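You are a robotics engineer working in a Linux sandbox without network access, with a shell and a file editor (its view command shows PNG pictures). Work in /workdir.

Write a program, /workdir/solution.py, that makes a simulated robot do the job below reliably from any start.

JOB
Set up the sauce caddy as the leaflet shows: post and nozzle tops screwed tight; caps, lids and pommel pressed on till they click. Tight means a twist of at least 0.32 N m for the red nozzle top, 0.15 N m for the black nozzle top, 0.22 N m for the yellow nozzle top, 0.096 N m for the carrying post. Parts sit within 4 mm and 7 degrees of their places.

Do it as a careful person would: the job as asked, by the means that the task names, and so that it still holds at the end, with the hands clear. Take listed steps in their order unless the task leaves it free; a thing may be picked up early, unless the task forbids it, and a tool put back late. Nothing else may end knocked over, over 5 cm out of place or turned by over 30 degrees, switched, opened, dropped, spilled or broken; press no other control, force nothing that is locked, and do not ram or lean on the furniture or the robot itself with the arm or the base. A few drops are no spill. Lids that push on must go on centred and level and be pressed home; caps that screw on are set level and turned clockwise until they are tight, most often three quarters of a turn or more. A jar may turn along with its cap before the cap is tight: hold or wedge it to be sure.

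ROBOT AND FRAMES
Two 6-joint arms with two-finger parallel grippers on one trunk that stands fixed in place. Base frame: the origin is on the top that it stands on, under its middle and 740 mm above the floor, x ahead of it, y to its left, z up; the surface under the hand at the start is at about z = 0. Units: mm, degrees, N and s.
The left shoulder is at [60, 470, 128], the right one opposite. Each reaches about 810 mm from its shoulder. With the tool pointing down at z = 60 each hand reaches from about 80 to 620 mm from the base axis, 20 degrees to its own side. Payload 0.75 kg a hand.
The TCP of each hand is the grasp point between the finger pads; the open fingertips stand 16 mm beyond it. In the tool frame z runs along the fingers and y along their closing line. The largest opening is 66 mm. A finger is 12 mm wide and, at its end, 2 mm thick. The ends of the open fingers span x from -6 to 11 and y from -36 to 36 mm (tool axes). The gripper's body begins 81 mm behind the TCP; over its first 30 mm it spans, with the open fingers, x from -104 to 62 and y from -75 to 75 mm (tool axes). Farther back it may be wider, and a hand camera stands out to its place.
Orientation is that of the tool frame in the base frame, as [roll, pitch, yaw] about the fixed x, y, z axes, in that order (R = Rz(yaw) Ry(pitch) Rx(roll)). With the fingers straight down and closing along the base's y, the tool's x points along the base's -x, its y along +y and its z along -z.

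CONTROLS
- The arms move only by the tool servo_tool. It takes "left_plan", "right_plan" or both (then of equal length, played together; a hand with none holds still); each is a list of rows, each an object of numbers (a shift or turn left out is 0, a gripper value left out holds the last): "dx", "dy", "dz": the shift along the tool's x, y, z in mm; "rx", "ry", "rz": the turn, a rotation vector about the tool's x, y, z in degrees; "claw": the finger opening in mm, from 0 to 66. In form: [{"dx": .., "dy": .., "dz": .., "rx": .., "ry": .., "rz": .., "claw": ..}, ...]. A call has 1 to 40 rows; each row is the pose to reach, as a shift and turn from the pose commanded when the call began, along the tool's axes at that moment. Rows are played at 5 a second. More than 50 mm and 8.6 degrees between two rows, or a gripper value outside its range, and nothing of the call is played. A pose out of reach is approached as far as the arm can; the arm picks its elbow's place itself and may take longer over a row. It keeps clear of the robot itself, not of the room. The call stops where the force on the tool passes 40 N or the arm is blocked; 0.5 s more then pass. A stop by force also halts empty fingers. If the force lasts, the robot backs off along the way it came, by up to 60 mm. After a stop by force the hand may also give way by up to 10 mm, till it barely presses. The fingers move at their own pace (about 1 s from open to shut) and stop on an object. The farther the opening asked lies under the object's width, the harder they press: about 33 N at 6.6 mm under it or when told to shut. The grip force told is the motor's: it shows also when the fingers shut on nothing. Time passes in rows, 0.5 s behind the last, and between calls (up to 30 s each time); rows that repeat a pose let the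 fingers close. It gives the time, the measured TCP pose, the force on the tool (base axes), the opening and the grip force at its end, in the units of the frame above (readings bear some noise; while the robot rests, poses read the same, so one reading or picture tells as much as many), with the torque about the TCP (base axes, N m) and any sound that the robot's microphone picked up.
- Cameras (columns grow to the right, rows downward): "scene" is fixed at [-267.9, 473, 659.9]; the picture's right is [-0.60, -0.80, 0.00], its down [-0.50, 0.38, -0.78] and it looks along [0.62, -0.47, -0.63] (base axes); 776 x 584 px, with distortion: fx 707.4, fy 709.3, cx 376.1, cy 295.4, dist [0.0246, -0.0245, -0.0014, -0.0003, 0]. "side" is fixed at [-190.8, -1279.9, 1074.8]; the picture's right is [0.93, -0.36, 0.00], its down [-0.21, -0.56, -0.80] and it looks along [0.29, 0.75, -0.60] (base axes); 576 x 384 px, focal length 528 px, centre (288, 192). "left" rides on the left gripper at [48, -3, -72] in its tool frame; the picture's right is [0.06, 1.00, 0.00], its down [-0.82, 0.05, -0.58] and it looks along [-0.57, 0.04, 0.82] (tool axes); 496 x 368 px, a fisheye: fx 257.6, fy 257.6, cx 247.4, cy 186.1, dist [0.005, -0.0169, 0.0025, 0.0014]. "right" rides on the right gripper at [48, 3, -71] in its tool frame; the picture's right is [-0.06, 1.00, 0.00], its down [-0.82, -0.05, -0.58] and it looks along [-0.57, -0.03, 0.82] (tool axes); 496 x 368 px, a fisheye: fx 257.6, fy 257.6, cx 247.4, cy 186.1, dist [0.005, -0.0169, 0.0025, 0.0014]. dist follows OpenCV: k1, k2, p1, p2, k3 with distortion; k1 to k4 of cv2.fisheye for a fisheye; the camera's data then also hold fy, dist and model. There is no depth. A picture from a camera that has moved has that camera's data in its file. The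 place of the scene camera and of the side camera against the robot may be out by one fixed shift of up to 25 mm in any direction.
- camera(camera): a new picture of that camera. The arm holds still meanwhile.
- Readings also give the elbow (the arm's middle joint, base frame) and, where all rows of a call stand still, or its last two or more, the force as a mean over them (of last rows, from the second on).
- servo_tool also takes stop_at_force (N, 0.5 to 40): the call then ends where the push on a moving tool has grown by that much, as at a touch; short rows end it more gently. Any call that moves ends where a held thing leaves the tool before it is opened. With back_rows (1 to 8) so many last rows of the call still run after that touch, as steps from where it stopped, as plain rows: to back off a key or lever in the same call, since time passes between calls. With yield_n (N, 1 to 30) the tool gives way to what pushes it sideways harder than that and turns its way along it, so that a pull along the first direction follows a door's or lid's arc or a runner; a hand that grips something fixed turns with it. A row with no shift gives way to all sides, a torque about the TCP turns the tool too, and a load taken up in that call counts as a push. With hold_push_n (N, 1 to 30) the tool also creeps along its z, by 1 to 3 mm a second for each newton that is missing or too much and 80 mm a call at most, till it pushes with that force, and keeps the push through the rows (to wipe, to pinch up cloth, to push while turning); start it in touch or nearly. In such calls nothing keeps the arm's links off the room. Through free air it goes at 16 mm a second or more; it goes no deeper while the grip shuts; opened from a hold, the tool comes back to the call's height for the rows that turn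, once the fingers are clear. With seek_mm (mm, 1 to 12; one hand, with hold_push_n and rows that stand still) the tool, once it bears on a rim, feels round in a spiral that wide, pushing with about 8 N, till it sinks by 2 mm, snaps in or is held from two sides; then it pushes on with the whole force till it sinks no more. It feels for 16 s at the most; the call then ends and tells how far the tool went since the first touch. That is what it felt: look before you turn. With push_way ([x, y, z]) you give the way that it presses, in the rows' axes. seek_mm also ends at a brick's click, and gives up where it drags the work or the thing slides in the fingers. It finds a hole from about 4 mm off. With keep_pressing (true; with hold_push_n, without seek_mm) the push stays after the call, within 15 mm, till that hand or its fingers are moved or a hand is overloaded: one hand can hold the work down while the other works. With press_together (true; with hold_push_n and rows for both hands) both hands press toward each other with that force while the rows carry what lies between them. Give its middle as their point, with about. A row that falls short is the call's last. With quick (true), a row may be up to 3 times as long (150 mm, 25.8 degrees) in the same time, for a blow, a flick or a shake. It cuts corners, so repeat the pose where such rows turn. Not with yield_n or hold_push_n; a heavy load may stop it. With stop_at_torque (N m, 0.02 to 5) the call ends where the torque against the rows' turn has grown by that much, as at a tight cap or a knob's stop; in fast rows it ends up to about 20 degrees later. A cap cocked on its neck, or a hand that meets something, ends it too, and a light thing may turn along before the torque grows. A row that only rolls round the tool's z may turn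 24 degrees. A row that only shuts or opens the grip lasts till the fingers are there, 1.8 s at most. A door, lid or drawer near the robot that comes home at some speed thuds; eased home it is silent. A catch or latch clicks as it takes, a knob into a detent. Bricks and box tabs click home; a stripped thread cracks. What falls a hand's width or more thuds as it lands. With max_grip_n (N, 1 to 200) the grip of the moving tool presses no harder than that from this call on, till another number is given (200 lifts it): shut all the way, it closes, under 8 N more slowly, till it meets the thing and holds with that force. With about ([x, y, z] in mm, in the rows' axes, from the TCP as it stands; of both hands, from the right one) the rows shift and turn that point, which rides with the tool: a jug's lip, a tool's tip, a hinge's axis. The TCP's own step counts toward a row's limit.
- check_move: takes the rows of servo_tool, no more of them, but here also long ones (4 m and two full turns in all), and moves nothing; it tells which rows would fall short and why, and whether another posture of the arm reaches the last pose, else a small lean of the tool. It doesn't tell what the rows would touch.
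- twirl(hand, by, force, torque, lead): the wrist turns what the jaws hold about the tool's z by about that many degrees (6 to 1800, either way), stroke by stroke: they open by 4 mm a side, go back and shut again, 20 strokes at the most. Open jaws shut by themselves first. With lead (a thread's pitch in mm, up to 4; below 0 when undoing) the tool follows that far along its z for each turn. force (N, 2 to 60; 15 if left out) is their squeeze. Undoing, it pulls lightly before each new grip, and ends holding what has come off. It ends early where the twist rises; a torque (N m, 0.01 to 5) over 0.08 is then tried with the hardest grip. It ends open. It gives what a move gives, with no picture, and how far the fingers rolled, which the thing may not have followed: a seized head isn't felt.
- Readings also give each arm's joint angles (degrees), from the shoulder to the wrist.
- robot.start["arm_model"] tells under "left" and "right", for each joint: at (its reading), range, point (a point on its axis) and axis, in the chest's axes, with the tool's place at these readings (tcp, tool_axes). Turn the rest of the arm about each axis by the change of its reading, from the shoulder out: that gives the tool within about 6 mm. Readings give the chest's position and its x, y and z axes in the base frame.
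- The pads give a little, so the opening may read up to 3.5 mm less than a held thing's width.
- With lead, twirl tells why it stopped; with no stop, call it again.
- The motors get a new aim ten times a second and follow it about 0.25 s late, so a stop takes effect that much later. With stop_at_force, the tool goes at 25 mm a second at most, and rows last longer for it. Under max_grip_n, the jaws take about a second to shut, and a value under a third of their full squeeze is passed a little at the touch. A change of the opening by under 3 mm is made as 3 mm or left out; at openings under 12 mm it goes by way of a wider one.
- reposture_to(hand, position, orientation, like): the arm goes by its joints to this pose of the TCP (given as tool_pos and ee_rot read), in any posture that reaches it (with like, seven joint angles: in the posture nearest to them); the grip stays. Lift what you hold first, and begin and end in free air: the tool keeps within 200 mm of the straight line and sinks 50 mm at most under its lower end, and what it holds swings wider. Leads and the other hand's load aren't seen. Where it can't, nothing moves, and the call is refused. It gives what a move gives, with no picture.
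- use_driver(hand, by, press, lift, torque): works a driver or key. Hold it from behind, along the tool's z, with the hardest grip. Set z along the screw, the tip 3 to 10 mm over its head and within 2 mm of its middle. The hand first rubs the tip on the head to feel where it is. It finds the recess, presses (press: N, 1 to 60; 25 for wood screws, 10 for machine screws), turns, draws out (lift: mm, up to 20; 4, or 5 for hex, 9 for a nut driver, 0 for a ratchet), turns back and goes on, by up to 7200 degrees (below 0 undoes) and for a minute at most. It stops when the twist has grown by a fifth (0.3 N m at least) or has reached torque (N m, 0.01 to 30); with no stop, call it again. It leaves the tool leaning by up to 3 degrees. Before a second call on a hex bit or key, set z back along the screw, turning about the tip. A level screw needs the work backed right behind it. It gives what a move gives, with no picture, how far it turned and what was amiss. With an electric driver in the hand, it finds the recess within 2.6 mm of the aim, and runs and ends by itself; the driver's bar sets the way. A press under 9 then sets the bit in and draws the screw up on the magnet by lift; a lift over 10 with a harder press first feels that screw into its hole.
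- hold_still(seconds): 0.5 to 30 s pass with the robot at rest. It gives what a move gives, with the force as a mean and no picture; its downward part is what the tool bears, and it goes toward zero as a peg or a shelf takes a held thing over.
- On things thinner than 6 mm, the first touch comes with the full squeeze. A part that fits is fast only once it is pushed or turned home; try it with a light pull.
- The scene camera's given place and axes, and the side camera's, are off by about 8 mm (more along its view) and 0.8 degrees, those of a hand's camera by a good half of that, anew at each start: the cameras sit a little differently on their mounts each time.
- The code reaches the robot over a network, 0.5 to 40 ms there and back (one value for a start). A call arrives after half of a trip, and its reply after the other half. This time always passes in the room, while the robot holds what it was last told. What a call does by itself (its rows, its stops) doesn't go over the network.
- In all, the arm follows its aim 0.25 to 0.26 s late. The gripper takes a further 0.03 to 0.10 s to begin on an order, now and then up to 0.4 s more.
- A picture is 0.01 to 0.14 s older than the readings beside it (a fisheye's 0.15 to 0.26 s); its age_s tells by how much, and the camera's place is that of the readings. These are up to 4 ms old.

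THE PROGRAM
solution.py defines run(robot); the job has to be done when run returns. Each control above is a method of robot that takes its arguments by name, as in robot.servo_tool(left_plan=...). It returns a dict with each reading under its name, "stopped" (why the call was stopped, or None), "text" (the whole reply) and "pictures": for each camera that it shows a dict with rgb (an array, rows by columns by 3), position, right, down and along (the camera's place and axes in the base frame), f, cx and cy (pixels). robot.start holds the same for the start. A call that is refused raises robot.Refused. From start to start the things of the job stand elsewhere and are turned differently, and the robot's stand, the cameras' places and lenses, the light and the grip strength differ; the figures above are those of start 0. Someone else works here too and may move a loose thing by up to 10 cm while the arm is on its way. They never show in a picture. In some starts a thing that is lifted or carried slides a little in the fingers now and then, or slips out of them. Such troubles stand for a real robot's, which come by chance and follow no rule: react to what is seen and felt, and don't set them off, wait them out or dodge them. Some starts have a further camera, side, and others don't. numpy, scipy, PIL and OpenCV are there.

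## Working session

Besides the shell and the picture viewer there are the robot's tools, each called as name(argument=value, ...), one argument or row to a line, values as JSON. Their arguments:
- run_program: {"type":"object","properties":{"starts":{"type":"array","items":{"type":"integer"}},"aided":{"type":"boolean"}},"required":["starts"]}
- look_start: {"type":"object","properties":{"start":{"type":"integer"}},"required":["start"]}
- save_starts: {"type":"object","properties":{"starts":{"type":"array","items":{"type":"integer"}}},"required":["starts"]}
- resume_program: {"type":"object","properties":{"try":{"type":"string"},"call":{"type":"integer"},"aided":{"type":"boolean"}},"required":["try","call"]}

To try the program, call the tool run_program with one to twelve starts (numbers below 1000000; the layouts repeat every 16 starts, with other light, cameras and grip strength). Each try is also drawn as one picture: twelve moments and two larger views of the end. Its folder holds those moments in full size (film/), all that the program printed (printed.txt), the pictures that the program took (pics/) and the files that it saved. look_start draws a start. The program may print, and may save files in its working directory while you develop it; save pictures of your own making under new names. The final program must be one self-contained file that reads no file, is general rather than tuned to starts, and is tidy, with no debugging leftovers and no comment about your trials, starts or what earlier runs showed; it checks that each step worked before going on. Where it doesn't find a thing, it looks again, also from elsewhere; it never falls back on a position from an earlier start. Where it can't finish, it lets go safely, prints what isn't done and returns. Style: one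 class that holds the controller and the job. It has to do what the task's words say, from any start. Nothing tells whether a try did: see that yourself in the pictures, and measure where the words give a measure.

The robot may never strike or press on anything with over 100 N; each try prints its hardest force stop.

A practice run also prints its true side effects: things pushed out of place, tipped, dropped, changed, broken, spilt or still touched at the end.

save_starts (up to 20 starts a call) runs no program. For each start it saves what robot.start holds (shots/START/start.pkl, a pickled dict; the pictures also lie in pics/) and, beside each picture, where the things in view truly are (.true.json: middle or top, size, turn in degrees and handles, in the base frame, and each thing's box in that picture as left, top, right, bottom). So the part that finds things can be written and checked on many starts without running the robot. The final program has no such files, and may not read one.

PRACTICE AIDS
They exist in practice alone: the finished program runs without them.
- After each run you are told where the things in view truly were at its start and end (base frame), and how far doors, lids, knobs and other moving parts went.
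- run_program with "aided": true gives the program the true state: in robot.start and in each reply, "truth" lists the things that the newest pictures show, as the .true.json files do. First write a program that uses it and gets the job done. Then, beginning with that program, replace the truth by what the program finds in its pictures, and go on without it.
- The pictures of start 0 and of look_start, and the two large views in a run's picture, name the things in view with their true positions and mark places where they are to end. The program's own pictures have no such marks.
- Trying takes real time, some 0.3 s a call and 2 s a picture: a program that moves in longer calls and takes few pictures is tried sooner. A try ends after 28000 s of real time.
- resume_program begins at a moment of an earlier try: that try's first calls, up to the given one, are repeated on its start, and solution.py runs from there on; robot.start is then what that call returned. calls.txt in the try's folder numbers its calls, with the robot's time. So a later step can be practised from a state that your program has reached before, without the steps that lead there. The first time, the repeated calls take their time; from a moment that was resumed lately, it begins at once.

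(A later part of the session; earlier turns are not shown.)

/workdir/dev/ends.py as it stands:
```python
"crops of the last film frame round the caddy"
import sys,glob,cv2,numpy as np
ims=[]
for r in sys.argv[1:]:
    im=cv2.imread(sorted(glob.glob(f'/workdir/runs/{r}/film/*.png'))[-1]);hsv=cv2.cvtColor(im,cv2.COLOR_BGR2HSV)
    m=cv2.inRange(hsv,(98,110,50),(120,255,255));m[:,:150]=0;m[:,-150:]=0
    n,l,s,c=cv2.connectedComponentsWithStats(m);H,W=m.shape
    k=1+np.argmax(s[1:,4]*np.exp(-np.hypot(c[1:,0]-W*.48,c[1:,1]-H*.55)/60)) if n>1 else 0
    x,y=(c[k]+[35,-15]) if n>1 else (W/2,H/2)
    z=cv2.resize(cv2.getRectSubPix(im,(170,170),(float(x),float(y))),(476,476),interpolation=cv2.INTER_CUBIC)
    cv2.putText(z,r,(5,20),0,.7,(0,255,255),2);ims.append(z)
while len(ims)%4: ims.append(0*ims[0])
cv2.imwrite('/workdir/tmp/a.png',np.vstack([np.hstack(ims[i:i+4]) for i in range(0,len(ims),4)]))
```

run_program(
  starts=[97,98,99,100,101,102,103,104,105,106,107,108],
  aided=false,
)

```text
start 97: the program ran to its end; ended at 1069 s after 779 calls; force stops 0; side effects: none; picture: runs/054_start97/film.png
truly, at the start (base frame, mm): red squeeze bottle middle [482.0, 393.0, 57.0], turned -78.0 degrees; black squeeze bottle middle [397.0, 240.0, 66.0], turned 70.0 degrees; yellow squeeze bottle middle [227.0, 295.0, 66.0], turned -90.0 degrees; green relish pot middle [407.0, -275.0, 31.0], turned -90.0 degrees; relish spoon middle [427.0, 60.0, 60.0], turned -90.0 degrees; orange relish pot middle [219.0, -283.0, 31.0], turned -68.0 degrees; relish spoon middle [427.0, 10.0, 60.0], turned -90.0 degrees; blue relish pot middle [317.0, -275.0, 31.0], turned -90.0 degrees; relish spoon middle [427.0, -40.0, 60.0], turned -90.0 degrees; red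 nozzle top middle [319.0, 408.0, 22.0], turned -179.0 degrees; red tip cap middle [297.0, 174.0, 16.0], turned -54.0 degrees; black nozzle top middle [109.0, 347.0, 22.0], turned -60.0 degrees; black tip cap middle [423.0, 114.0, 16.0], turned 13.0 degrees; yellow nozzle top middle [317.0, 218.0, 31.0], turned -90.0 degrees; yellow tip cap middle [353.0, 126.0, 16.0], turned 113.0 degrees; green pot lid middle [227.0, -375.0, 15.0], turned -90.0 degrees
truly, at the end (base frame, mm): red squeeze bottle middle [328.0, 66.0, 72.0], turned 89.0 degrees; black squeeze bottle middle [326.0, -13.0, 72.0], turned -99.0 degrees; yellow squeeze bottle middle [327.0, -92.0, 72.0], turned 81.0 degrees; green relish pot middle [227.0, 67.0, 37.0], turned -45.0 degrees; relish spoon middle [332.0, -170.0, 66.0], turned -92.0 degrees; orange relish pot middle [226.0, -15.0, 37.0], turned -54.0 degrees; relish spoon middle [277.0, -170.0, 66.0], turned -91.0 degrees; blue relish pot middle [228.0, -93.0, 37.0], turned -63.0 degrees; relish spoon middle [222.0, -170.0, 66.0], turned -92.0 degrees; red nozzle top middle [328.0, 66.0, 138.0], turned -8.0 degrees; red tip cap middle [328.0, 66.0, 156.0], turned 71.0 degrees; black nozzle top middle [326.0, -13.0, 138.0], turned -42.0 degrees; black tip cap middle [326.0, -13.0, 156.0], turned 50.0 degrees; yellow nozzle top middle [327.0, -92.0, 138.0], turned 122.0 degrees; yellow tip cap middle [327.0, -92.0, 156.0], turned 66.0 degrees; green pot lid middle [227.0, 67.0, 56.0], turned -15.0 degrees
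The caddy is set up.

start 98: the program ran to its end; ended at 1117 s after 805 calls; force stops 0; side effects: none; picture: runs/054_start98/film.png
truly, at the start (base frame, mm): red squeeze bottle middle [317.0, 295.0, 66.0], turned -90.0 degrees; black squeeze bottle middle [407.0, 295.0, 66.0], turned -90.0 degrees; yellow squeeze bottle middle [227.0, 295.0, 66.0], turned -90.0 degrees; green relish pot middle [407.0, -275.0, 31.0], turned -90.0 degrees; relish spoon middle [427.0, 60.0, 60.0], turned -90.0 degrees; orange relish pot middle [206.0, -275.0, 31.0], turned -29.0 degrees; relish spoon middle [427.0, 10.0, 60.0], turned -90.0 degrees; blue relish pot middle [307.0, -279.0, 31.0], turned 85.0 degrees; relish spoon middle [427.0, -40.0, 60.0], turned -90.0 degrees; red nozzle top middle [470.0, 391.0, 22.0], turned -168.0 degrees; red tip cap middle [135.0, 124.0, 7.0], turned -67.0 degrees; black nozzle top middle [17.0, 196.0, 22.0], turned 119.0 degrees; black tip cap middle [336.0, 237.0, 16.0], turned -51.0 degrees; yellow nozzle top middle [391.0, 146.0, 31.0], turned -31.0 degrees; yellow tip cap middle [355.0, 365.0, 7.0], turned 19.0 degrees; green pot lid middle [269.0, -470.0, 6.0], turned -6.0 degrees
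truly, at the end (base frame, mm): red squeeze bottle middle [328.0, 64.0, 72.0], turned 118.0 degrees; black squeeze bottle middle [326.0, -16.0, 72.0], turned 84.0 degrees; yellow squeeze bottle middle [328.0, -95.0, 72.0], turned -155.0 degrees; green relish pot middle [226.0, 66.0, 37.0], turned -45.0 degrees; relish spoon middle [332.0, -172.0, 66.0], turned -91.0 degrees; orange relish pot middle [227.0, -14.0, 37.0], turned 1.0 degrees; relish spoon middle [277.0, -172.0, 66.0], turned -92.0 degrees; blue relish pot middle [227.0, -96.0, 37.0], turned 115.0 degrees; relish spoon middle [222.0, -172.0, 66.0], turned -91.0 degrees; red nozzle top middle [328.0, 64.0, 138.0], turned 15.0 degrees; red tip cap middle [328.0, 64.0, 156.0], turned -21.0 degrees; black nozzle top middle [326.0, -16.0, 138.0], turned 28.0 degrees; black tip cap middle [326.0, -16.0, 156.0], turned 7.0 degrees; yellow nozzle top middle [328.0, -95.0, 138.0], turned -112.0 degrees; yellow tip cap middle [328.0, -95.0, 156.0], turned -122.0 degrees; green pot lid middle [226.0, 66.0, 56.0], turned 69.0 degrees
yellow nozzle: the yellow nozzle is not where it was
The caddy is set up.

start 99: the program ran to its end; ended at 1081 s after 782 calls; force stops 0; side effects: none; picture: runs/054_start99/film.png
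truly, at the start (base frame, mm): red squeeze bottle middle [338.0, 280.0, 66.0], turned -161.0 degrees; black squeeze bottle middle [411.0, 390.0, 57.0], turned 178.0 degrees; yellow squeeze bottle middle [171.0, 373.0, 57.0], turned 17.0 degrees; green relish pot middle [438.0, -296.0, 31.0], turned -137.0 degrees; relish spoon middle [427.0, 60.0, 60.0], turned -90.0 degrees; orange relish pot middle [230.0, -250.0, 31.0], turned -111.0 degrees; relish spoon middle [427.0, 10.0, 60.0], turned -90.0 degrees; blue relish pot middle [304.0, -305.0, 31.0], turned 79.0 degrees; relish spoon middle [427.0, -40.0, 60.0], turned -90.0 degrees; red nozzle top middle [407.0, 218.0, 31.0], turned -90.0 degrees; red tip cap middle [199.0, 141.0, 16.0], turned -91.0 degrees; black nozzle top middle [132.0, 224.0, 22.0], turned 100.0 degrees; black tip cap middle [418.0, 109.0, 16.0], turned -55.0 degrees; yellow nozzle top middle [349.0, 384.0, 22.0], turned -96.0 degrees; yellow tip cap middle [400.0, -21.0, 16.0], turned 20.0 degrees; green pot lid middle [212.0, -388.0, 15.0], turned -62.0 degrees
truly, at the end (base frame, mm): red squeeze bottle middle [324.0, 67.0, 72.0], turned 48.0 degrees; black squeeze bottle middle [327.0, -15.0, 72.0], turned -30.0 degrees; yellow squeeze bottle middle [328.0, -92.0, 72.0], turned 177.0 degrees; green relish pot middle [225.0, 65.0, 37.0], turned -93.0 degrees; relish spoon middle [333.0, -169.0, 66.0], turned -92.0 degrees; orange relish pot middle [226.0, -13.0, 37.0], turned -82.0 degrees; relish spoon middle [278.0, -171.0, 66.0], turned -91.0 degrees; blue relish pot middle [227.0, -94.0, 37.0], turned 109.0 degrees; relish spoon middle [223.0, -170.0, 66.0], turned -91.0 degrees; red nozzle top middle [324.0, 67.0, 138.0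], turned 124.0 degrees; red tip cap middle [324.0, 67.0, 156.0], turned 69.0 degrees; black nozzle top middle [327.0, -15.0, 138.0], turned -60.0 degrees; black tip cap middle [327.0, -15.0, 156.0], turned 83.0 degrees; yellow nozzle top middle [328.0, -92.0, 138.0], turned 68.0 degrees; yellow tip cap middle [328.0, -92.0, 156.0], turned -93.0 degrees; green pot lid middle [225.0, 65.0, 56.0], turned 117.0 degrees
The caddy is set up.

start 100: the program ran to its end; ended at 1156 s after 834 calls; force stops 0; side effects: none; picture: runs/054_start100/film.png
truly, at the start (base frame, mm): red squeeze bottle middle [456.0, 383.0, 57.0], turned 64.0 degrees; black squeeze bottle middle [407.0, 295.0, 66.0], turned -90.0 degrees; yellow squeeze bottle middle [224.0, 367.0, 57.0], turned 129.0 degrees; green relish pot middle [385.0, -294.0, 31.0], turned 19.0 degrees; relish spoon middle [427.0, 60.0, 60.0], turned -90.0 degrees; orange relish pot middle [209.0, -277.0, 31.0], turned 119.0 degrees; relish spoon middle [427.0, 10.0, 60.0], turned -90.0 degrees; blue relish pot middle [298.0, -287.0, 31.0], turned 21.0 degrees; relish spoon middle [427.0, -40.0, 60.0], turned -90.0 degrees; red nozzle top middle [381.0, 209.0, 31.0], turned 64.0 degrees; red tip cap middle [193.0, 155.0, 16.0], turned 167.0 degrees; black nozzle top middle [207.0, 239.0, 31.0], turned -56.0 degrees; black tip cap middle [419.0, 130.0, 16.0], turned 92.0 degrees; yellow nozzle top middle [317.0, 218.0, 31.0], turned -90.0 degrees; yellow tip cap middle [438.0, 175.0, 16.0], turned 1.0 degrees; green pot lid middle [227.0, -375.0, 15.0], turned -90.0 degrees
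truly, at the end (base frame, mm): red squeeze bottle middle [326.0, 63.0, 72.0], turned -32.0 degrees; black squeeze bottle middle [325.0, -17.0, 72.0], turned 87.0 degrees; yellow squeeze bottle middle [325.0, -95.0, 72.0], turned -92.0 degrees; green relish pot middle [226.0, 65.0, 37.0], turned 62.0 degrees; relish spoon middle [330.0, -173.0, 66.0], turned -92.0 degrees; orange relish pot middle [226.0, -17.0, 37.0], turned 151.0 degrees; relish spoon middle [276.0, -173.0, 66.0], turned -92.0 degrees; blue relish pot middle [226.0, -96.0, 37.0], turned 51.0 degrees; relish spoon middle [220.0, -173.0, 66.0], turned -91.0 degrees; red nozzle top middle [326.0, 63.0, 138.0], turned 0.0 degrees; red tip cap middle [326.0, 63.0, 156.0], turned 116.0 degrees; black nozzle top middle [325.0, -17.0, 138.0], turned 92.0 degrees; black tip cap middle [325.0, -17.0, 156.0], turned 64.0 degrees; yellow nozzle top middle [325.0, -95.0, 138.0], turned 79.0 degrees; yellow tip cap middle [325.0, -95.0, 156.0], turned 61.0 degrees; green pot lid middle [226.0, 65.0, 56.0], turned -15.0 degrees
The caddy is set up.

start 101: the program ran to its end; ended at 1080 s after 745 calls; force stops 0; side effects: none; picture: runs/054_start101/film.png
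truly, at the start (base frame, mm): red squeeze bottle middle [466.0, 82.0, 66.0], turned 5.0 degrees; black squeeze bottle middle [437.0, 213.0, 66.0], turned 178.0 degrees; yellow squeeze bottle middle [148.0, 287.0, 57.0], turned 16.0 degrees; green relish pot middle [457.0, -325.0, 31.0], turned -90.0 degrees; relish spoon middle [477.0, 10.0, 60.0], turned -90.0 degrees; orange relish pot middle [277.0, -325.0, 31.0], turned -90.0 degrees; relish spoon middle [477.0, -40.0, 60.0], turned -90.0 degrees; blue relish pot middle [367.0, -325.0, 31.0], turned -90.0 degrees; relish spoon middle [477.0, -90.0, 60.0], turned -90.0 degrees; red nozzle top middle [422.0, 148.0, 31.0], turned -90.0 degrees; red tip cap middle [207.0, 126.0, 7.0], turned 1.0 degrees; black nozzle top middle [277.0, 168.0, 31.0], turned -90.0 degrees; black tip cap middle [373.0, 327.0, 7.0], turned -118.0 degrees; yellow nozzle top middle [367.0, 168.0, 31.0], turned -90.0 degrees; yellow tip cap middle [489.0, 145.0, 16.0], turned 84.0 degrees; green pot lid middle [277.0, -425.0, 15.0], turned -90.0 degrees
truly, at the end (base frame, mm): red squeeze bottle middle [377.0, 13.0, 72.0], turned -123.0 degrees; black squeeze bottle middle [377.0, -65.0, 72.0], turned 26.0 degrees; yellow squeeze bottle middle [376.0, -144.0, 72.0], turned 177.0 degrees; green relish pot middle [276.0, 15.0, 37.0], turned -46.0 degrees; relish spoon middle [382.0, -221.0, 66.0], turned -91.0 degrees; orange relish pot middle [277.0, -65.0, 37.0], turned -60.0 degrees; relish spoon middle [327.0, -221.0, 66.0], turned -92.0 degrees; blue relish pot middle [277.0, -146.0, 37.0], turned -61.0 degrees; relish spoon middle [272.0, -221.0, 66.0], turned -92.0 degrees; red nozzle top middle [377.0, 13.0, 138.0], turned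 144.0 degrees; red tip cap middle [377.0, 13.0, 156.0], turned 104.0 degrees; black nozzle top middle [377.0, -65.0, 138.0], turned 153.0 degrees; black tip cap middle [377.0, -65.0, 156.0], turned 109.0 degrees; yellow nozzle top middle [376.0, -144.0, 138.0], turned 56.0 degrees; yellow tip cap middle [376.0, -144.0, 156.0], turned 66.0 degrees; green pot lid middle [276.0, 15.0, 56.0], turned -30.0 degrees
The caddy is set up.

start 102: the program ran to its end; ended at 1097 s after 818 calls; force stops 0; side effects: none; picture: runs/054_start102/film.png
truly, at the start (base frame, mm): red squeeze bottle middle [464.0, 210.0, 66.0], turned -161.0 degrees; black squeeze bottle middle [443.0, 389.0, 57.0], turned 23.0 degrees; yellow squeeze bottle middle [168.0, 360.0, 57.0], turned -118.0 degrees; green relish pot middle [449.0, -280.0, 31.0], turned 158.0 degrees; relish spoon middle [477.0, 60.0, 60.0], turned -90.0 degrees; orange relish pot middle [277.0, -275.0, 31.0], turned -90.0 degrees; relish spoon middle [477.0, 10.0, 60.0], turned -90.0 degrees; blue relish pot middle [367.0, -275.0, 31.0], turned -90.0 degrees; relish spoon middle [477.0, -40.0, 60.0], turned -90.0 degrees; red nozzle top middle [455.0, 285.0, 31.0], turned -124.0 degrees; red tip cap middle [247.0, 138.0, 16.0], turned 37.0 degrees; black nozzle top middle [265.0, 373.0, 22.0], turned 116.0 degrees; black tip cap middle [436.0, 18.0, 16.0], turned -103.0 degrees; yellow nozzle top middle [390.0, 235.0, 31.0], turned -96.0 degrees; yellow tip cap middle [482.0, 113.0, 16.0], turned 134.0 degrees; green pot lid middle [198.0, -424.0, 6.0], turned -3.0 degrees
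truly, at the end (base frame, mm): red squeeze bottle middle [377.0, 66.0, 72.0], turned 48.0 degrees; black squeeze bottle middle [376.0, -14.0, 72.0], turned 178.0 degrees; yellow squeeze bottle middle [378.0, -93.0, 72.0], turned 59.0 degrees; green relish pot middle [275.0, 65.0, 37.0], turned -158.0 degrees; relish spoon middle [382.0, -170.0, 66.0], turned -92.0 degrees; orange relish pot middle [276.0, -15.0, 37.0], turned -74.0 degrees; relish spoon middle [326.0, -172.0, 66.0], turned -93.0 degrees; blue relish pot middle [276.0, -95.0, 37.0], turned -64.0 degrees; relish spoon middle [273.0, -171.0, 66.0], turned -92.0 degrees; red nozzle top middle [377.0, 66.0, 138.0], turned 79.0 degrees; red tip cap middle [377.0, 66.0, 156.0], turned 78.0 degrees; black nozzle top middle [376.0, -14.0, 138.0], turned -25.0 degrees; black tip cap middle [376.0, -14.0, 156.0], turned 153.0 degrees; yellow nozzle top middle [378.0, -93.0, 138.0], turned 91.0 degrees; yellow tip cap middle [378.0, -93.0, 156.0], turned 44.0 degrees; green pot lid middle [275.0, 65.0, 56.0], turned 175.0 degrees
The caddy is set up.

start 103: the program ran to its end; ended at 1094 s after 735 calls; force stops 0; side effects: none; picture: runs/054_start103/film.png
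truly, at the start (base frame, mm): red squeeze bottle middle [291.0, 338.0, 66.0], turned -92.0 degrees; black squeeze bottle middle [425.0, 443.0, 57.0], turned -120.0 degrees; yellow squeeze bottle middle [78.0, 249.0, 57.0], turned 150.0 degrees; green relish pot middle [357.0, -225.0, 31.0], turned -90.0 degrees; relish spoon middle [377.0, 110.0, 60.0], turned -90.0 degrees; orange relish pot middle [164.0, -204.0, 31.0], turned -143.0 degrees; relish spoon middle [377.0, 60.0, 60.0], turned -90.0 degrees; blue relish pot middle [267.0, -225.0, 31.0], turned -90.0 degrees; relish spoon middle [377.0, 10.0, 60.0], turned -90.0 degrees; red nozzle top middle [330.0, 221.0, 31.0], turned 174.0 degrees; red tip cap middle [115.0, 153.0, 9.0], turned -133.0 degrees; black nozzle top middle [182.0, 422.0, 22.0], turned -93.0 degrees; black tip cap middle [290.0, 289.0, 16.0], turned 125.0 degrees; yellow nozzle top middle [364.0, 327.0, 31.0], turned -114.0 degrees; yellow tip cap middle [404.0, 375.0, 16.0], turned 152.0 degrees; green pot lid middle [-36.0, -303.0, 6.0], turned -173.0 degrees
truly, at the end (base frame, mm): red squeeze bottle middle [277.0, 114.0, 72.0], turned 174.0 degrees; black squeeze bottle middle [277.0, 36.0, 72.0], turned 115.0 degrees; yellow squeeze bottle middle [277.0, -44.0, 72.0], turned 88.0 degrees; green relish pot middle [176.0, 115.0, 37.0], turned -45.0 degrees; relish spoon middle [282.0, -122.0, 66.0], turned -92.0 degrees; orange relish pot middle [178.0, 35.0, 37.0], turned -129.0 degrees; relish spoon middle [227.0, -121.0, 66.0], turned -92.0 degrees; blue relish pot middle [177.0, -45.0, 37.0], turned -75.0 degrees; relish spoon middle [172.0, -121.0, 66.0], turned -93.0 degrees; red nozzle top middle [277.0, 114.0, 138.0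], turned 102.0 degrees; red tip cap middle [277.0, 114.0, 156.0], turned -27.0 degrees; black nozzle top middle [277.0, 36.0, 138.0], turned -159.0 degrees; black tip cap middle [277.0, 36.0, 156.0], turned 110.0 degrees; yellow nozzle top middle [277.0, -44.0, 138.0], turned 167.0 degrees; yellow tip cap middle [277.0, -44.0, 156.0], turned -36.0 degrees; green pot lid middle [176.0, 115.0, 56.0], turned -39.0 degrees
The caddy is set up.

start 104: the program ran to its end; ended at 1072 s after 772 calls; force stops 0; side effects: none; picture: runs/054_start104/film.png
truly, at the start (base frame, mm): red squeeze bottle middle [511.0, 345.0, 57.0], turned -141.0 degrees; black squeeze bottle middle [458.0, 261.0, 66.0], turned 0.0 degrees; yellow squeeze bottle middle [285.0, 197.0, 66.0], turned -32.0 degrees; green relish pot middle [457.0, -325.0, 31.0], turned -90.0 degrees; relish spoon middle [477.0, 10.0, 60.0], turned -90.0 degrees; orange relish pot middle [268.0, -349.0, 31.0], turned 170.0 degrees; relish spoon middle [477.0, -40.0, 60.0], turned -90.0 degrees; blue relish pot middle [367.0, -325.0, 31.0], turned -90.0 degrees; relish spoon middle [477.0, -90.0, 60.0], turned -90.0 degrees; red nozzle top middle [418.0, 341.0, 22.0], turned -172.0 degrees; red tip cap middle [182.0, 29.0, 7.0], turned -143.0 degrees; black nozzle top middle [112.0, 280.0, 22.0], turned -168.0 degrees; black tip cap middle [482.0, 65.0, 16.0], turned -45.0 degrees; yellow nozzle top middle [383.0, 137.0, 31.0], turned 104.0 degrees; yellow tip cap middle [370.0, 258.0, 16.0], turned 113.0 degrees; green pot lid middle [277.0, -425.0, 15.0], turned -90.0 degrees
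truly, at the end (base frame, mm): red squeeze bottle middle [375.0, 16.0, 72.0], turned 30.0 degrees; black squeeze bottle middle [376.0, -65.0, 72.0], turned 177.0 degrees; yellow squeeze bottle middle [375.0, -145.0, 72.0], turned 120.0 degrees; green relish pot middle [274.0, 14.0, 37.0], turned -44.0 degrees; relish spoon middle [382.0, -222.0, 66.0], turned -91.0 degrees; orange relish pot middle [275.0, -66.0, 37.0], turned -160.0 degrees; relish spoon middle [327.0, -221.0, 66.0], turned -92.0 degrees; blue relish pot middle [276.0, -146.0, 37.0], turned -60.0 degrees; relish spoon middle [272.0, -221.0, 66.0], turned -92.0 degrees; red nozzle top middle [375.0, 16.0, 138.0], turned 10.0 degrees; red tip cap middle [375.0, 16.0, 156.0], turned 134.0 degrees; black nozzle top middle [376.0, -65.0, 138.0], turned -179.0 degrees; black tip cap middle [376.0, -65.0, 156.0], turned -110.0 degrees; yellow nozzle top middle [375.0, -145.0, 138.0], turned -102.0 degrees; yellow tip cap middle [375.0, -145.0, 156.0], turned 97.0 degrees; green pot lid middle [274.0, 14.0, 56.0], turned -30.0 degrees
The caddy is set up.

start 105: the program ran to its end; ended at 1135 s after 799 calls; force stops 0; side effects: none; picture: runs/054_start105/film.png
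truly, at the start (base frame, mm): red squeeze bottle middle [408.0, 342.0, 66.0], turned 178.0 degrees; black squeeze bottle middle [434.0, 445.0, 57.0], turned -15.0 degrees; yellow squeeze bottle middle [89.0, 269.0, 57.0], turned 154.0 degrees; green relish pot middle [407.0, -225.0, 31.0], turned -90.0 degrees; relish spoon middle [427.0, 110.0, 60.0], turned -90.0 degrees; orange relish pot middle [227.0, -225.0, 31.0], turned -90.0 degrees; relish spoon middle [427.0, 60.0, 60.0], turned -90.0 degrees; blue relish pot middle [323.0, -244.0, 31.0], turned 83.0 degrees; relish spoon middle [427.0, 10.0, 60.0], turned -90.0 degrees; red nozzle top middle [401.0, 205.0, 31.0], turned -17.0 degrees; red tip cap middle [146.0, 223.0, 7.0], turned -85.0 degrees; black nozzle top middle [224.0, 286.0, 31.0], turned -91.0 degrees; black tip cap middle [323.0, 411.0, 7.0], turned -5.0 degrees; yellow nozzle top middle [329.0, 221.0, 31.0], turned -97.0 degrees; yellow tip cap middle [453.0, 178.0, 16.0], turned 174.0 degrees; green pot lid middle [225.0, -313.0, 15.0], turned 52.0 degrees
truly, at the end (base frame, mm): red squeeze bottle middle [325.0, 116.0, 72.0], turned 19.0 degrees; black squeeze bottle middle [325.0, 38.0, 72.0], turned -180.0 degrees; yellow squeeze bottle middle [325.0, -43.0, 72.0], turned 30.0 degrees; green relish pot middle [226.0, 115.0, 37.0], turned -61.0 degrees; relish spoon middle [332.0, -120.0, 66.0], turned -91.0 degrees; orange relish pot middle [225.0, 38.0, 37.0], turned 16.0 degrees; relish spoon middle [275.0, -121.0, 66.0], turned -92.0 degrees; blue relish pot middle [224.0, -43.0, 37.0], turned 96.0 degrees; relish spoon middle [221.0, -120.0, 66.0], turned -92.0 degrees; red nozzle top middle [325.0, 116.0, 138.0], turned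 -160.0 degrees; red tip cap middle [325.0, 116.0, 156.0], turned 118.0 degrees; black nozzle top middle [325.0, 38.0, 138.0], turned 135.0 degrees; black tip cap middle [325.0, 38.0, 156.0], turned 121.0 degrees; yellow nozzle top middle [325.0, -43.0, 138.0], turned -81.0 degrees; yellow tip cap middle [325.0, -43.0, 156.0], turned 136.0 degrees; green pot lid middle [226.0, 115.0, 56.0], turned 96.0 degrees
The caddy is set up.

start 106: the program ran to its end; ended at 1049 s after 744 calls; force stops 0; side effects: none; picture: runs/054_start106/film.png
truly, at the start (base frame, mm): red squeeze bottle middle [476.0, 393.0, 57.0], turned -156.0 degrees; black squeeze bottle middle [431.0, 245.0, 66.0], turned -123.0 degrees; yellow squeeze bottle middle [141.0, 250.0, 57.0], turned 120.0 degrees; green relish pot middle [393.0, -280.0, 31.0], turned -7.0 degrees; relish spoon middle [427.0, 60.0, 60.0], turned -90.0 degrees; orange relish pot middle [227.0, -275.0, 31.0], turned -90.0 degrees; relish spoon middle [427.0, 10.0, 60.0], turned -90.0 degrees; blue relish pot middle [317.0, -275.0, 31.0], turned -90.0 degrees; relish spoon middle [427.0, -40.0, 60.0], turned -90.0 degrees; red nozzle top middle [345.0, 288.0, 31.0], turned -80.0 degrees; red tip cap middle [143.0, 49.0, 7.0], turned 19.0 degrees; black nozzle top middle [227.0, 218.0, 31.0], turned -90.0 degrees; black tip cap middle [315.0, 373.0, 7.0], turned 157.0 degrees; yellow nozzle top middle [317.0, 218.0, 31.0], turned -90.0 degrees; yellow tip cap middle [391.0, 172.0, 16.0], turned -68.0 degrees; green pot lid middle [227.0, -392.0, 15.0], turned -22.0 degrees
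truly, at the end (base frame, mm): red squeeze bottle middle [328.0, 62.0, 72.0], turned 27.0 degrees; black squeeze bottle middle [327.0, -15.0, 72.0], turned 90.0 degrees; yellow squeeze bottle middle [325.0, -96.0, 72.0], turned -60.0 degrees; green relish pot middle [228.0, 64.0, 37.0], turned 33.0 degrees; relish spoon middle [331.0, -174.0, 66.0], turned -91.0 degrees; orange relish pot middle [227.0, -17.0, 37.0], turned -50.0 degrees; relish spoon middle [276.0, -173.0, 66.0], turned -92.0 degrees; blue relish pot middle [226.0, -98.0, 37.0], turned -60.0 degrees; relish spoon middle [222.0, -173.0, 66.0], turned -92.0 degrees; red nozzle top middle [328.0, 62.0, 138.0], turned 124.0 degrees; red tip cap middle [328.0, 62.0, 156.0], turned 68.0 degrees; black nozzle top middle [327.0, -15.0, 138.0], turned 168.0 degrees; black tip cap middle [327.0, -15.0, 156.0], turned 72.0 degrees; yellow nozzle top middle [325.0, -96.0, 138.0], turned 61.0 degrees; yellow tip cap middle [325.0, -96.0, 156.0], turned 93.0 degrees; green pot lid middle [228.0, 64.0, 56.0], turned 50.0 degrees
green lid: the green lid is not where it was
The caddy is set up.

start 107: the program ran to its end; ended at 1045 s after 762 calls; force stops 0; side effects: none; picture: runs/054_start107/film.png
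truly, at the start (base frame, mm): red squeeze bottle middle [368.0, 385.0, 66.0], turned -143.0 degrees; black squeeze bottle middle [471.0, 478.0, 57.0], turned 119.0 degrees; yellow squeeze bottle middle [100.0, 318.0, 57.0], turned 86.0 degrees; green relish pot middle [412.0, -148.0, 31.0], turned -79.0 degrees; relish spoon middle [427.0, 160.0, 60.0], turned -90.0 degrees; orange relish pot middle [227.0, -175.0, 31.0], turned -90.0 degrees; relish spoon middle [427.0, 110.0, 60.0], turned -90.0 degrees; blue relish pot middle [317.0, -175.0, 31.0], turned -90.0 degrees; relish spoon middle [427.0, 60.0, 60.0], turned -90.0 degrees; red nozzle top middle [407.0, 318.0, 31.0], turned -90.0 degrees; red tip cap middle [206.0, 271.0, 16.0], turned 56.0 degrees; black nozzle top middle [256.0, 393.0, 31.0], turned -68.0 degrees; black tip cap middle [433.0, 379.0, 16.0], turned -70.0 degrees; yellow nozzle top middle [317.0, 318.0, 31.0], turned -90.0 degrees; yellow tip cap middle [333.0, 249.0, 16.0], turned -164.0 degrees; green pot lid middle [45.0, -314.0, 6.0], turned -86.0 degrees
truly, at the end (base frame, mm): red squeeze bottle middle [327.0, 163.0, 72.0], turned 57.0 degrees; black squeeze bottle middle [328.0, 84.0, 72.0], turned 29.0 degrees; yellow squeeze bottle middle [326.0, 4.0, 72.0], turned 0.0 degrees; green relish pot middle [226.0, 164.0, 37.0], turned -34.0 degrees; relish spoon middle [333.0, -72.0, 66.0], turned -90.0 degrees; orange relish pot middle [226.0, 83.0, 37.0], turned -91.0 degrees; relish spoon middle [277.0, -72.0, 66.0], turned -92.0 degrees; blue relish pot middle [226.0, 5.0, 37.0], turned -44.0 degrees; relish spoon middle [222.0, -72.0, 66.0], turned -88.0 degrees; red nozzle top middle [327.0, 163.0, 138.0], turned 113.0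 degrees; red tip cap middle [327.0, 163.0, 156.0], turned 78.0 degrees; black nozzle top middle [328.0, 84.0, 138.0], turned -141.0 degrees; black tip cap middle [328.0, 84.0, 156.0], turned -179.0 degrees; yellow nozzle top middle [326.0, 4.0, 138.0], turned 121.0 degrees; yellow tip cap middle [326.0, 4.0, 156.0], turned 150.0 degrees; green pot lid middle [226.0, 164.0, 56.0], turned 36.0 degrees
black cap: the black cap is not where it was
The caddy is set up.

start 108: the program ran to its end; ended at 1077 s after 782 calls; force stops 0; side effects: none; picture: runs/054_start108/film.png
truly, at the start (base frame, mm): red squeeze bottle middle [520.0, 445.0, 57.0], turned -170.0 degrees; black squeeze bottle middle [436.0, 441.0, 57.0], turned 146.0 degrees; yellow squeeze bottle middle [165.0, 248.0, 57.0], turned -111.0 degrees; green relish pot middle [457.0, -225.0, 31.0], turned -90.0 degrees; relish spoon middle [477.0, 110.0, 60.0], turned -90.0 degrees; orange relish pot middle [277.0, -225.0, 31.0], turned -90.0 degrees; relish spoon middle [477.0, 60.0, 60.0], turned -90.0 degrees; blue relish pot middle [367.0, -225.0, 31.0], turned -90.0 degrees; relish spoon middle [477.0, 10.0, 60.0], turned -90.0 degrees; red nozzle top middle [371.0, 324.0, 31.0], turned 96.0 degrees; red tip cap middle [203.0, 192.0, 7.0], turned 80.0 degrees; black nozzle top middle [167.0, 357.0, 22.0], turned -174.0 degrees; black tip cap middle [410.0, 190.0, 16.0], turned 5.0 degrees; yellow nozzle top middle [390.0, 264.0, 31.0], turned -3.0 degrees; yellow tip cap middle [365.0, 424.0, 7.0], turned 75.0 degrees; green pot lid middle [122.0, -330.0, 6.0], turned 32.0 degrees
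truly, at the end (base frame, mm): red squeeze bottle middle [374.0, 114.0, 72.0], turned -1.0 degrees; black squeeze bottle middle [375.0, 34.0, 72.0], turned -88.0 degrees; yellow squeeze bottle middle [377.0, -45.0, 72.0], turned 60.0 degrees; green relish pot middle [276.0, 113.0, 37.0], turned -59.0 degrees; relish spoon middle [381.0, -122.0, 66.0], turned -92.0 degrees; orange relish pot middle [274.0, 33.0, 37.0], turned 12.0 degrees; relish spoon middle [325.0, -123.0, 66.0], turned -92.0 degrees; blue relish pot middle [275.0, -47.0, 37.0], turned -75.0 degrees; relish spoon middle [271.0, -123.0, 66.0], turned -92.0 degrees; red nozzle top middle [374.0, 114.0, 138.0], turned -73.0 degrees; red tip cap middle [374.0, 114.0, 156.0], turned 92.0 degrees; black nozzle top middle [375.0, 34.0, 138.0], turned 133.0 degrees; black tip cap middle [375.0, 34.0, 156.0], turned 27.0 degrees; yellow nozzle top middle [377.0, -45.0, 138.0], turned 66.0 degrees; yellow tip cap middle [377.0, -45.0, 156.0], turned 33.0 degrees; green pot lid middle [276.0, 113.0, 56.0], turned 167.0 degrees
black cap: the black cap is not where it was
The caddy is set up.
```

```bash
cd /workdir/dev; export OMP_NUM_THREADS=1 OPENBLAS_NUM_THREADS=1; cmp ../solution.py ../runs/054_start97/solution.py && echo same; cat > t105.py <<'E'
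import glob,cv2,numpy as np
num=lambda f:int(f.split('/')[-1].split('_')[0])
ims=[]
for s in range(97,109):
    f=sorted(glob.glob(f'/workdir/runs/054_start{s}/pics/*.png'),key=num)[-1]
    im=cv2.resize(cv2.imread(f),(476,353),interpolation=cv2.INTER_AREA);cv2.putText(im,str(s),(5,20),0,.7,(0,255,255),2);ims.append(im)
cv2.imwrite('/workdir/tmp/b.png',np.vstack([np.hstack(ims[i:i+4]) for i in range(0,12,4)]))
E
python t105.py; python ends.py 054_start{97..108}
```

```text
same
```

View /workdir/tmp/a.png

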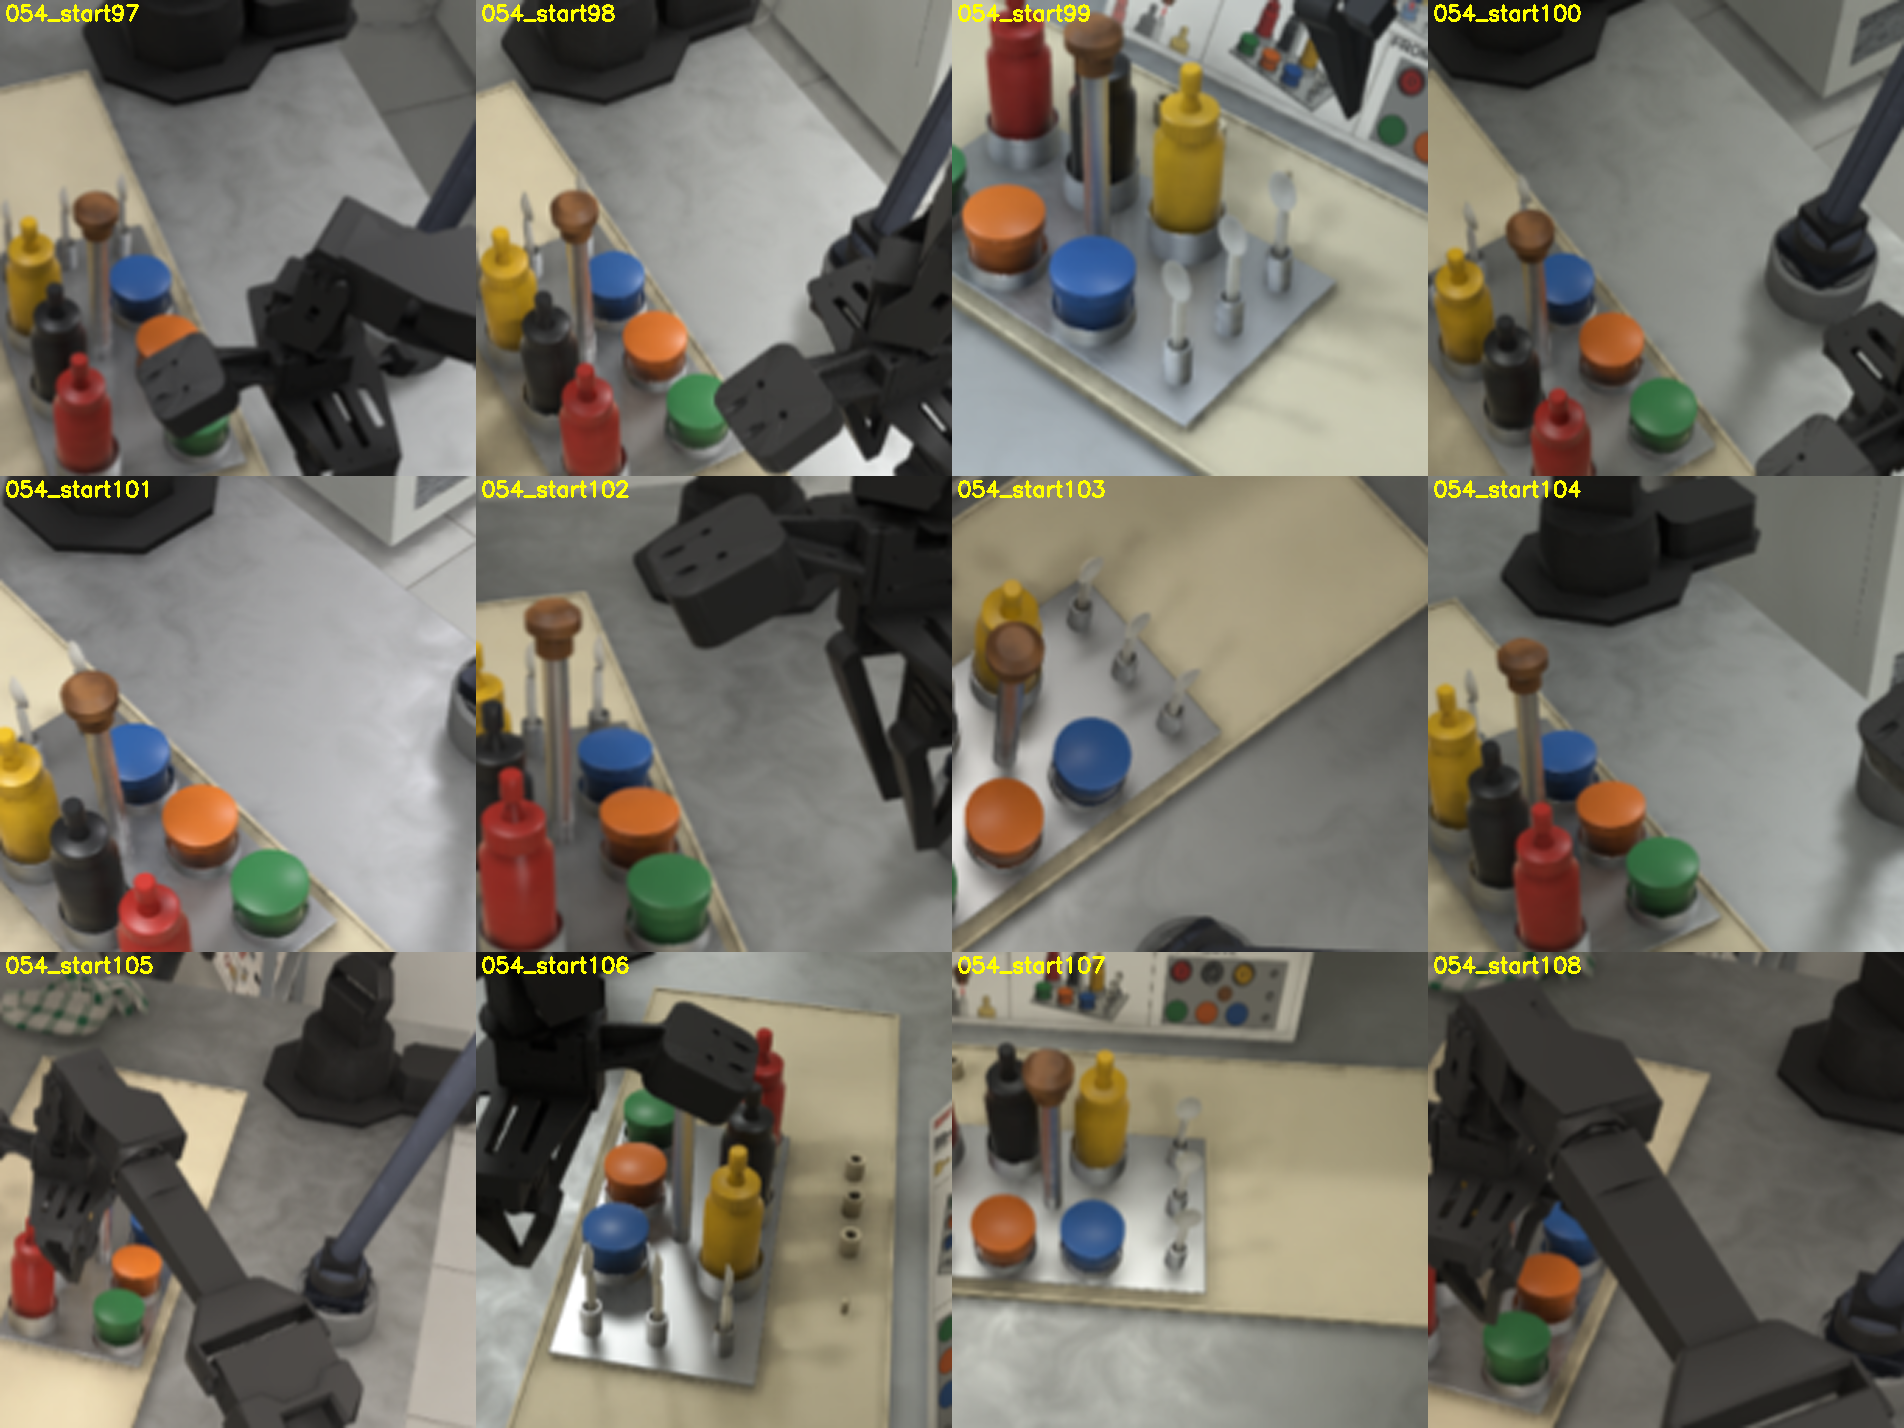

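View /workdir/tmp/b.png

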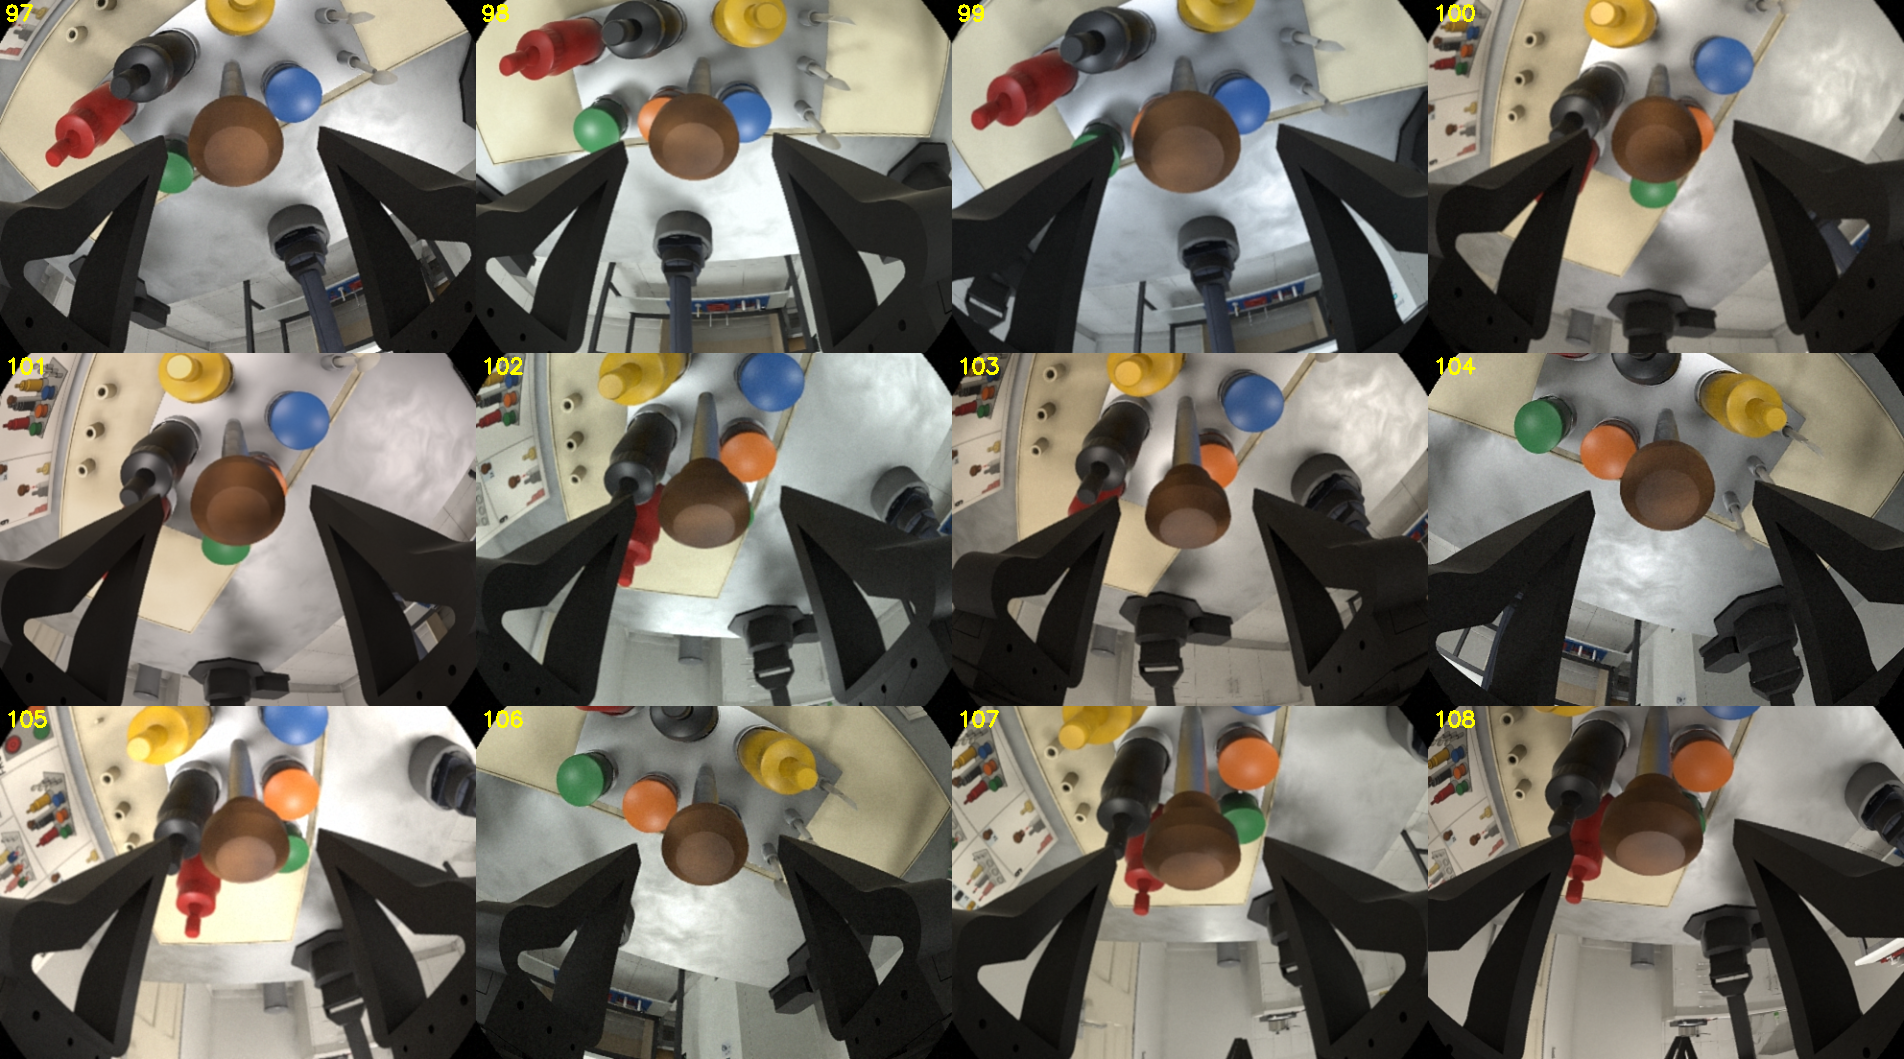

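```bash
cd /workdir; cmp solution.py tmp/solution_054.py && echo "is the tried version"; python -m py_compile solution.py && wc -l solution.py; grep -nE "open\(|pickle|truth|sys\.|/workdir|imread|imwrite|np\.load" solution.py; echo "--- comments that mention tries or starts:"; grep -nE '(#|""").*\b(start [0-9]|starts|run [0-9]|earlier|debug|TODO)\b' solution.py; echo "--- done"
```

```text
is the tried version
2098 solution.py
--- comments that mention tries or starts:
--- done
```

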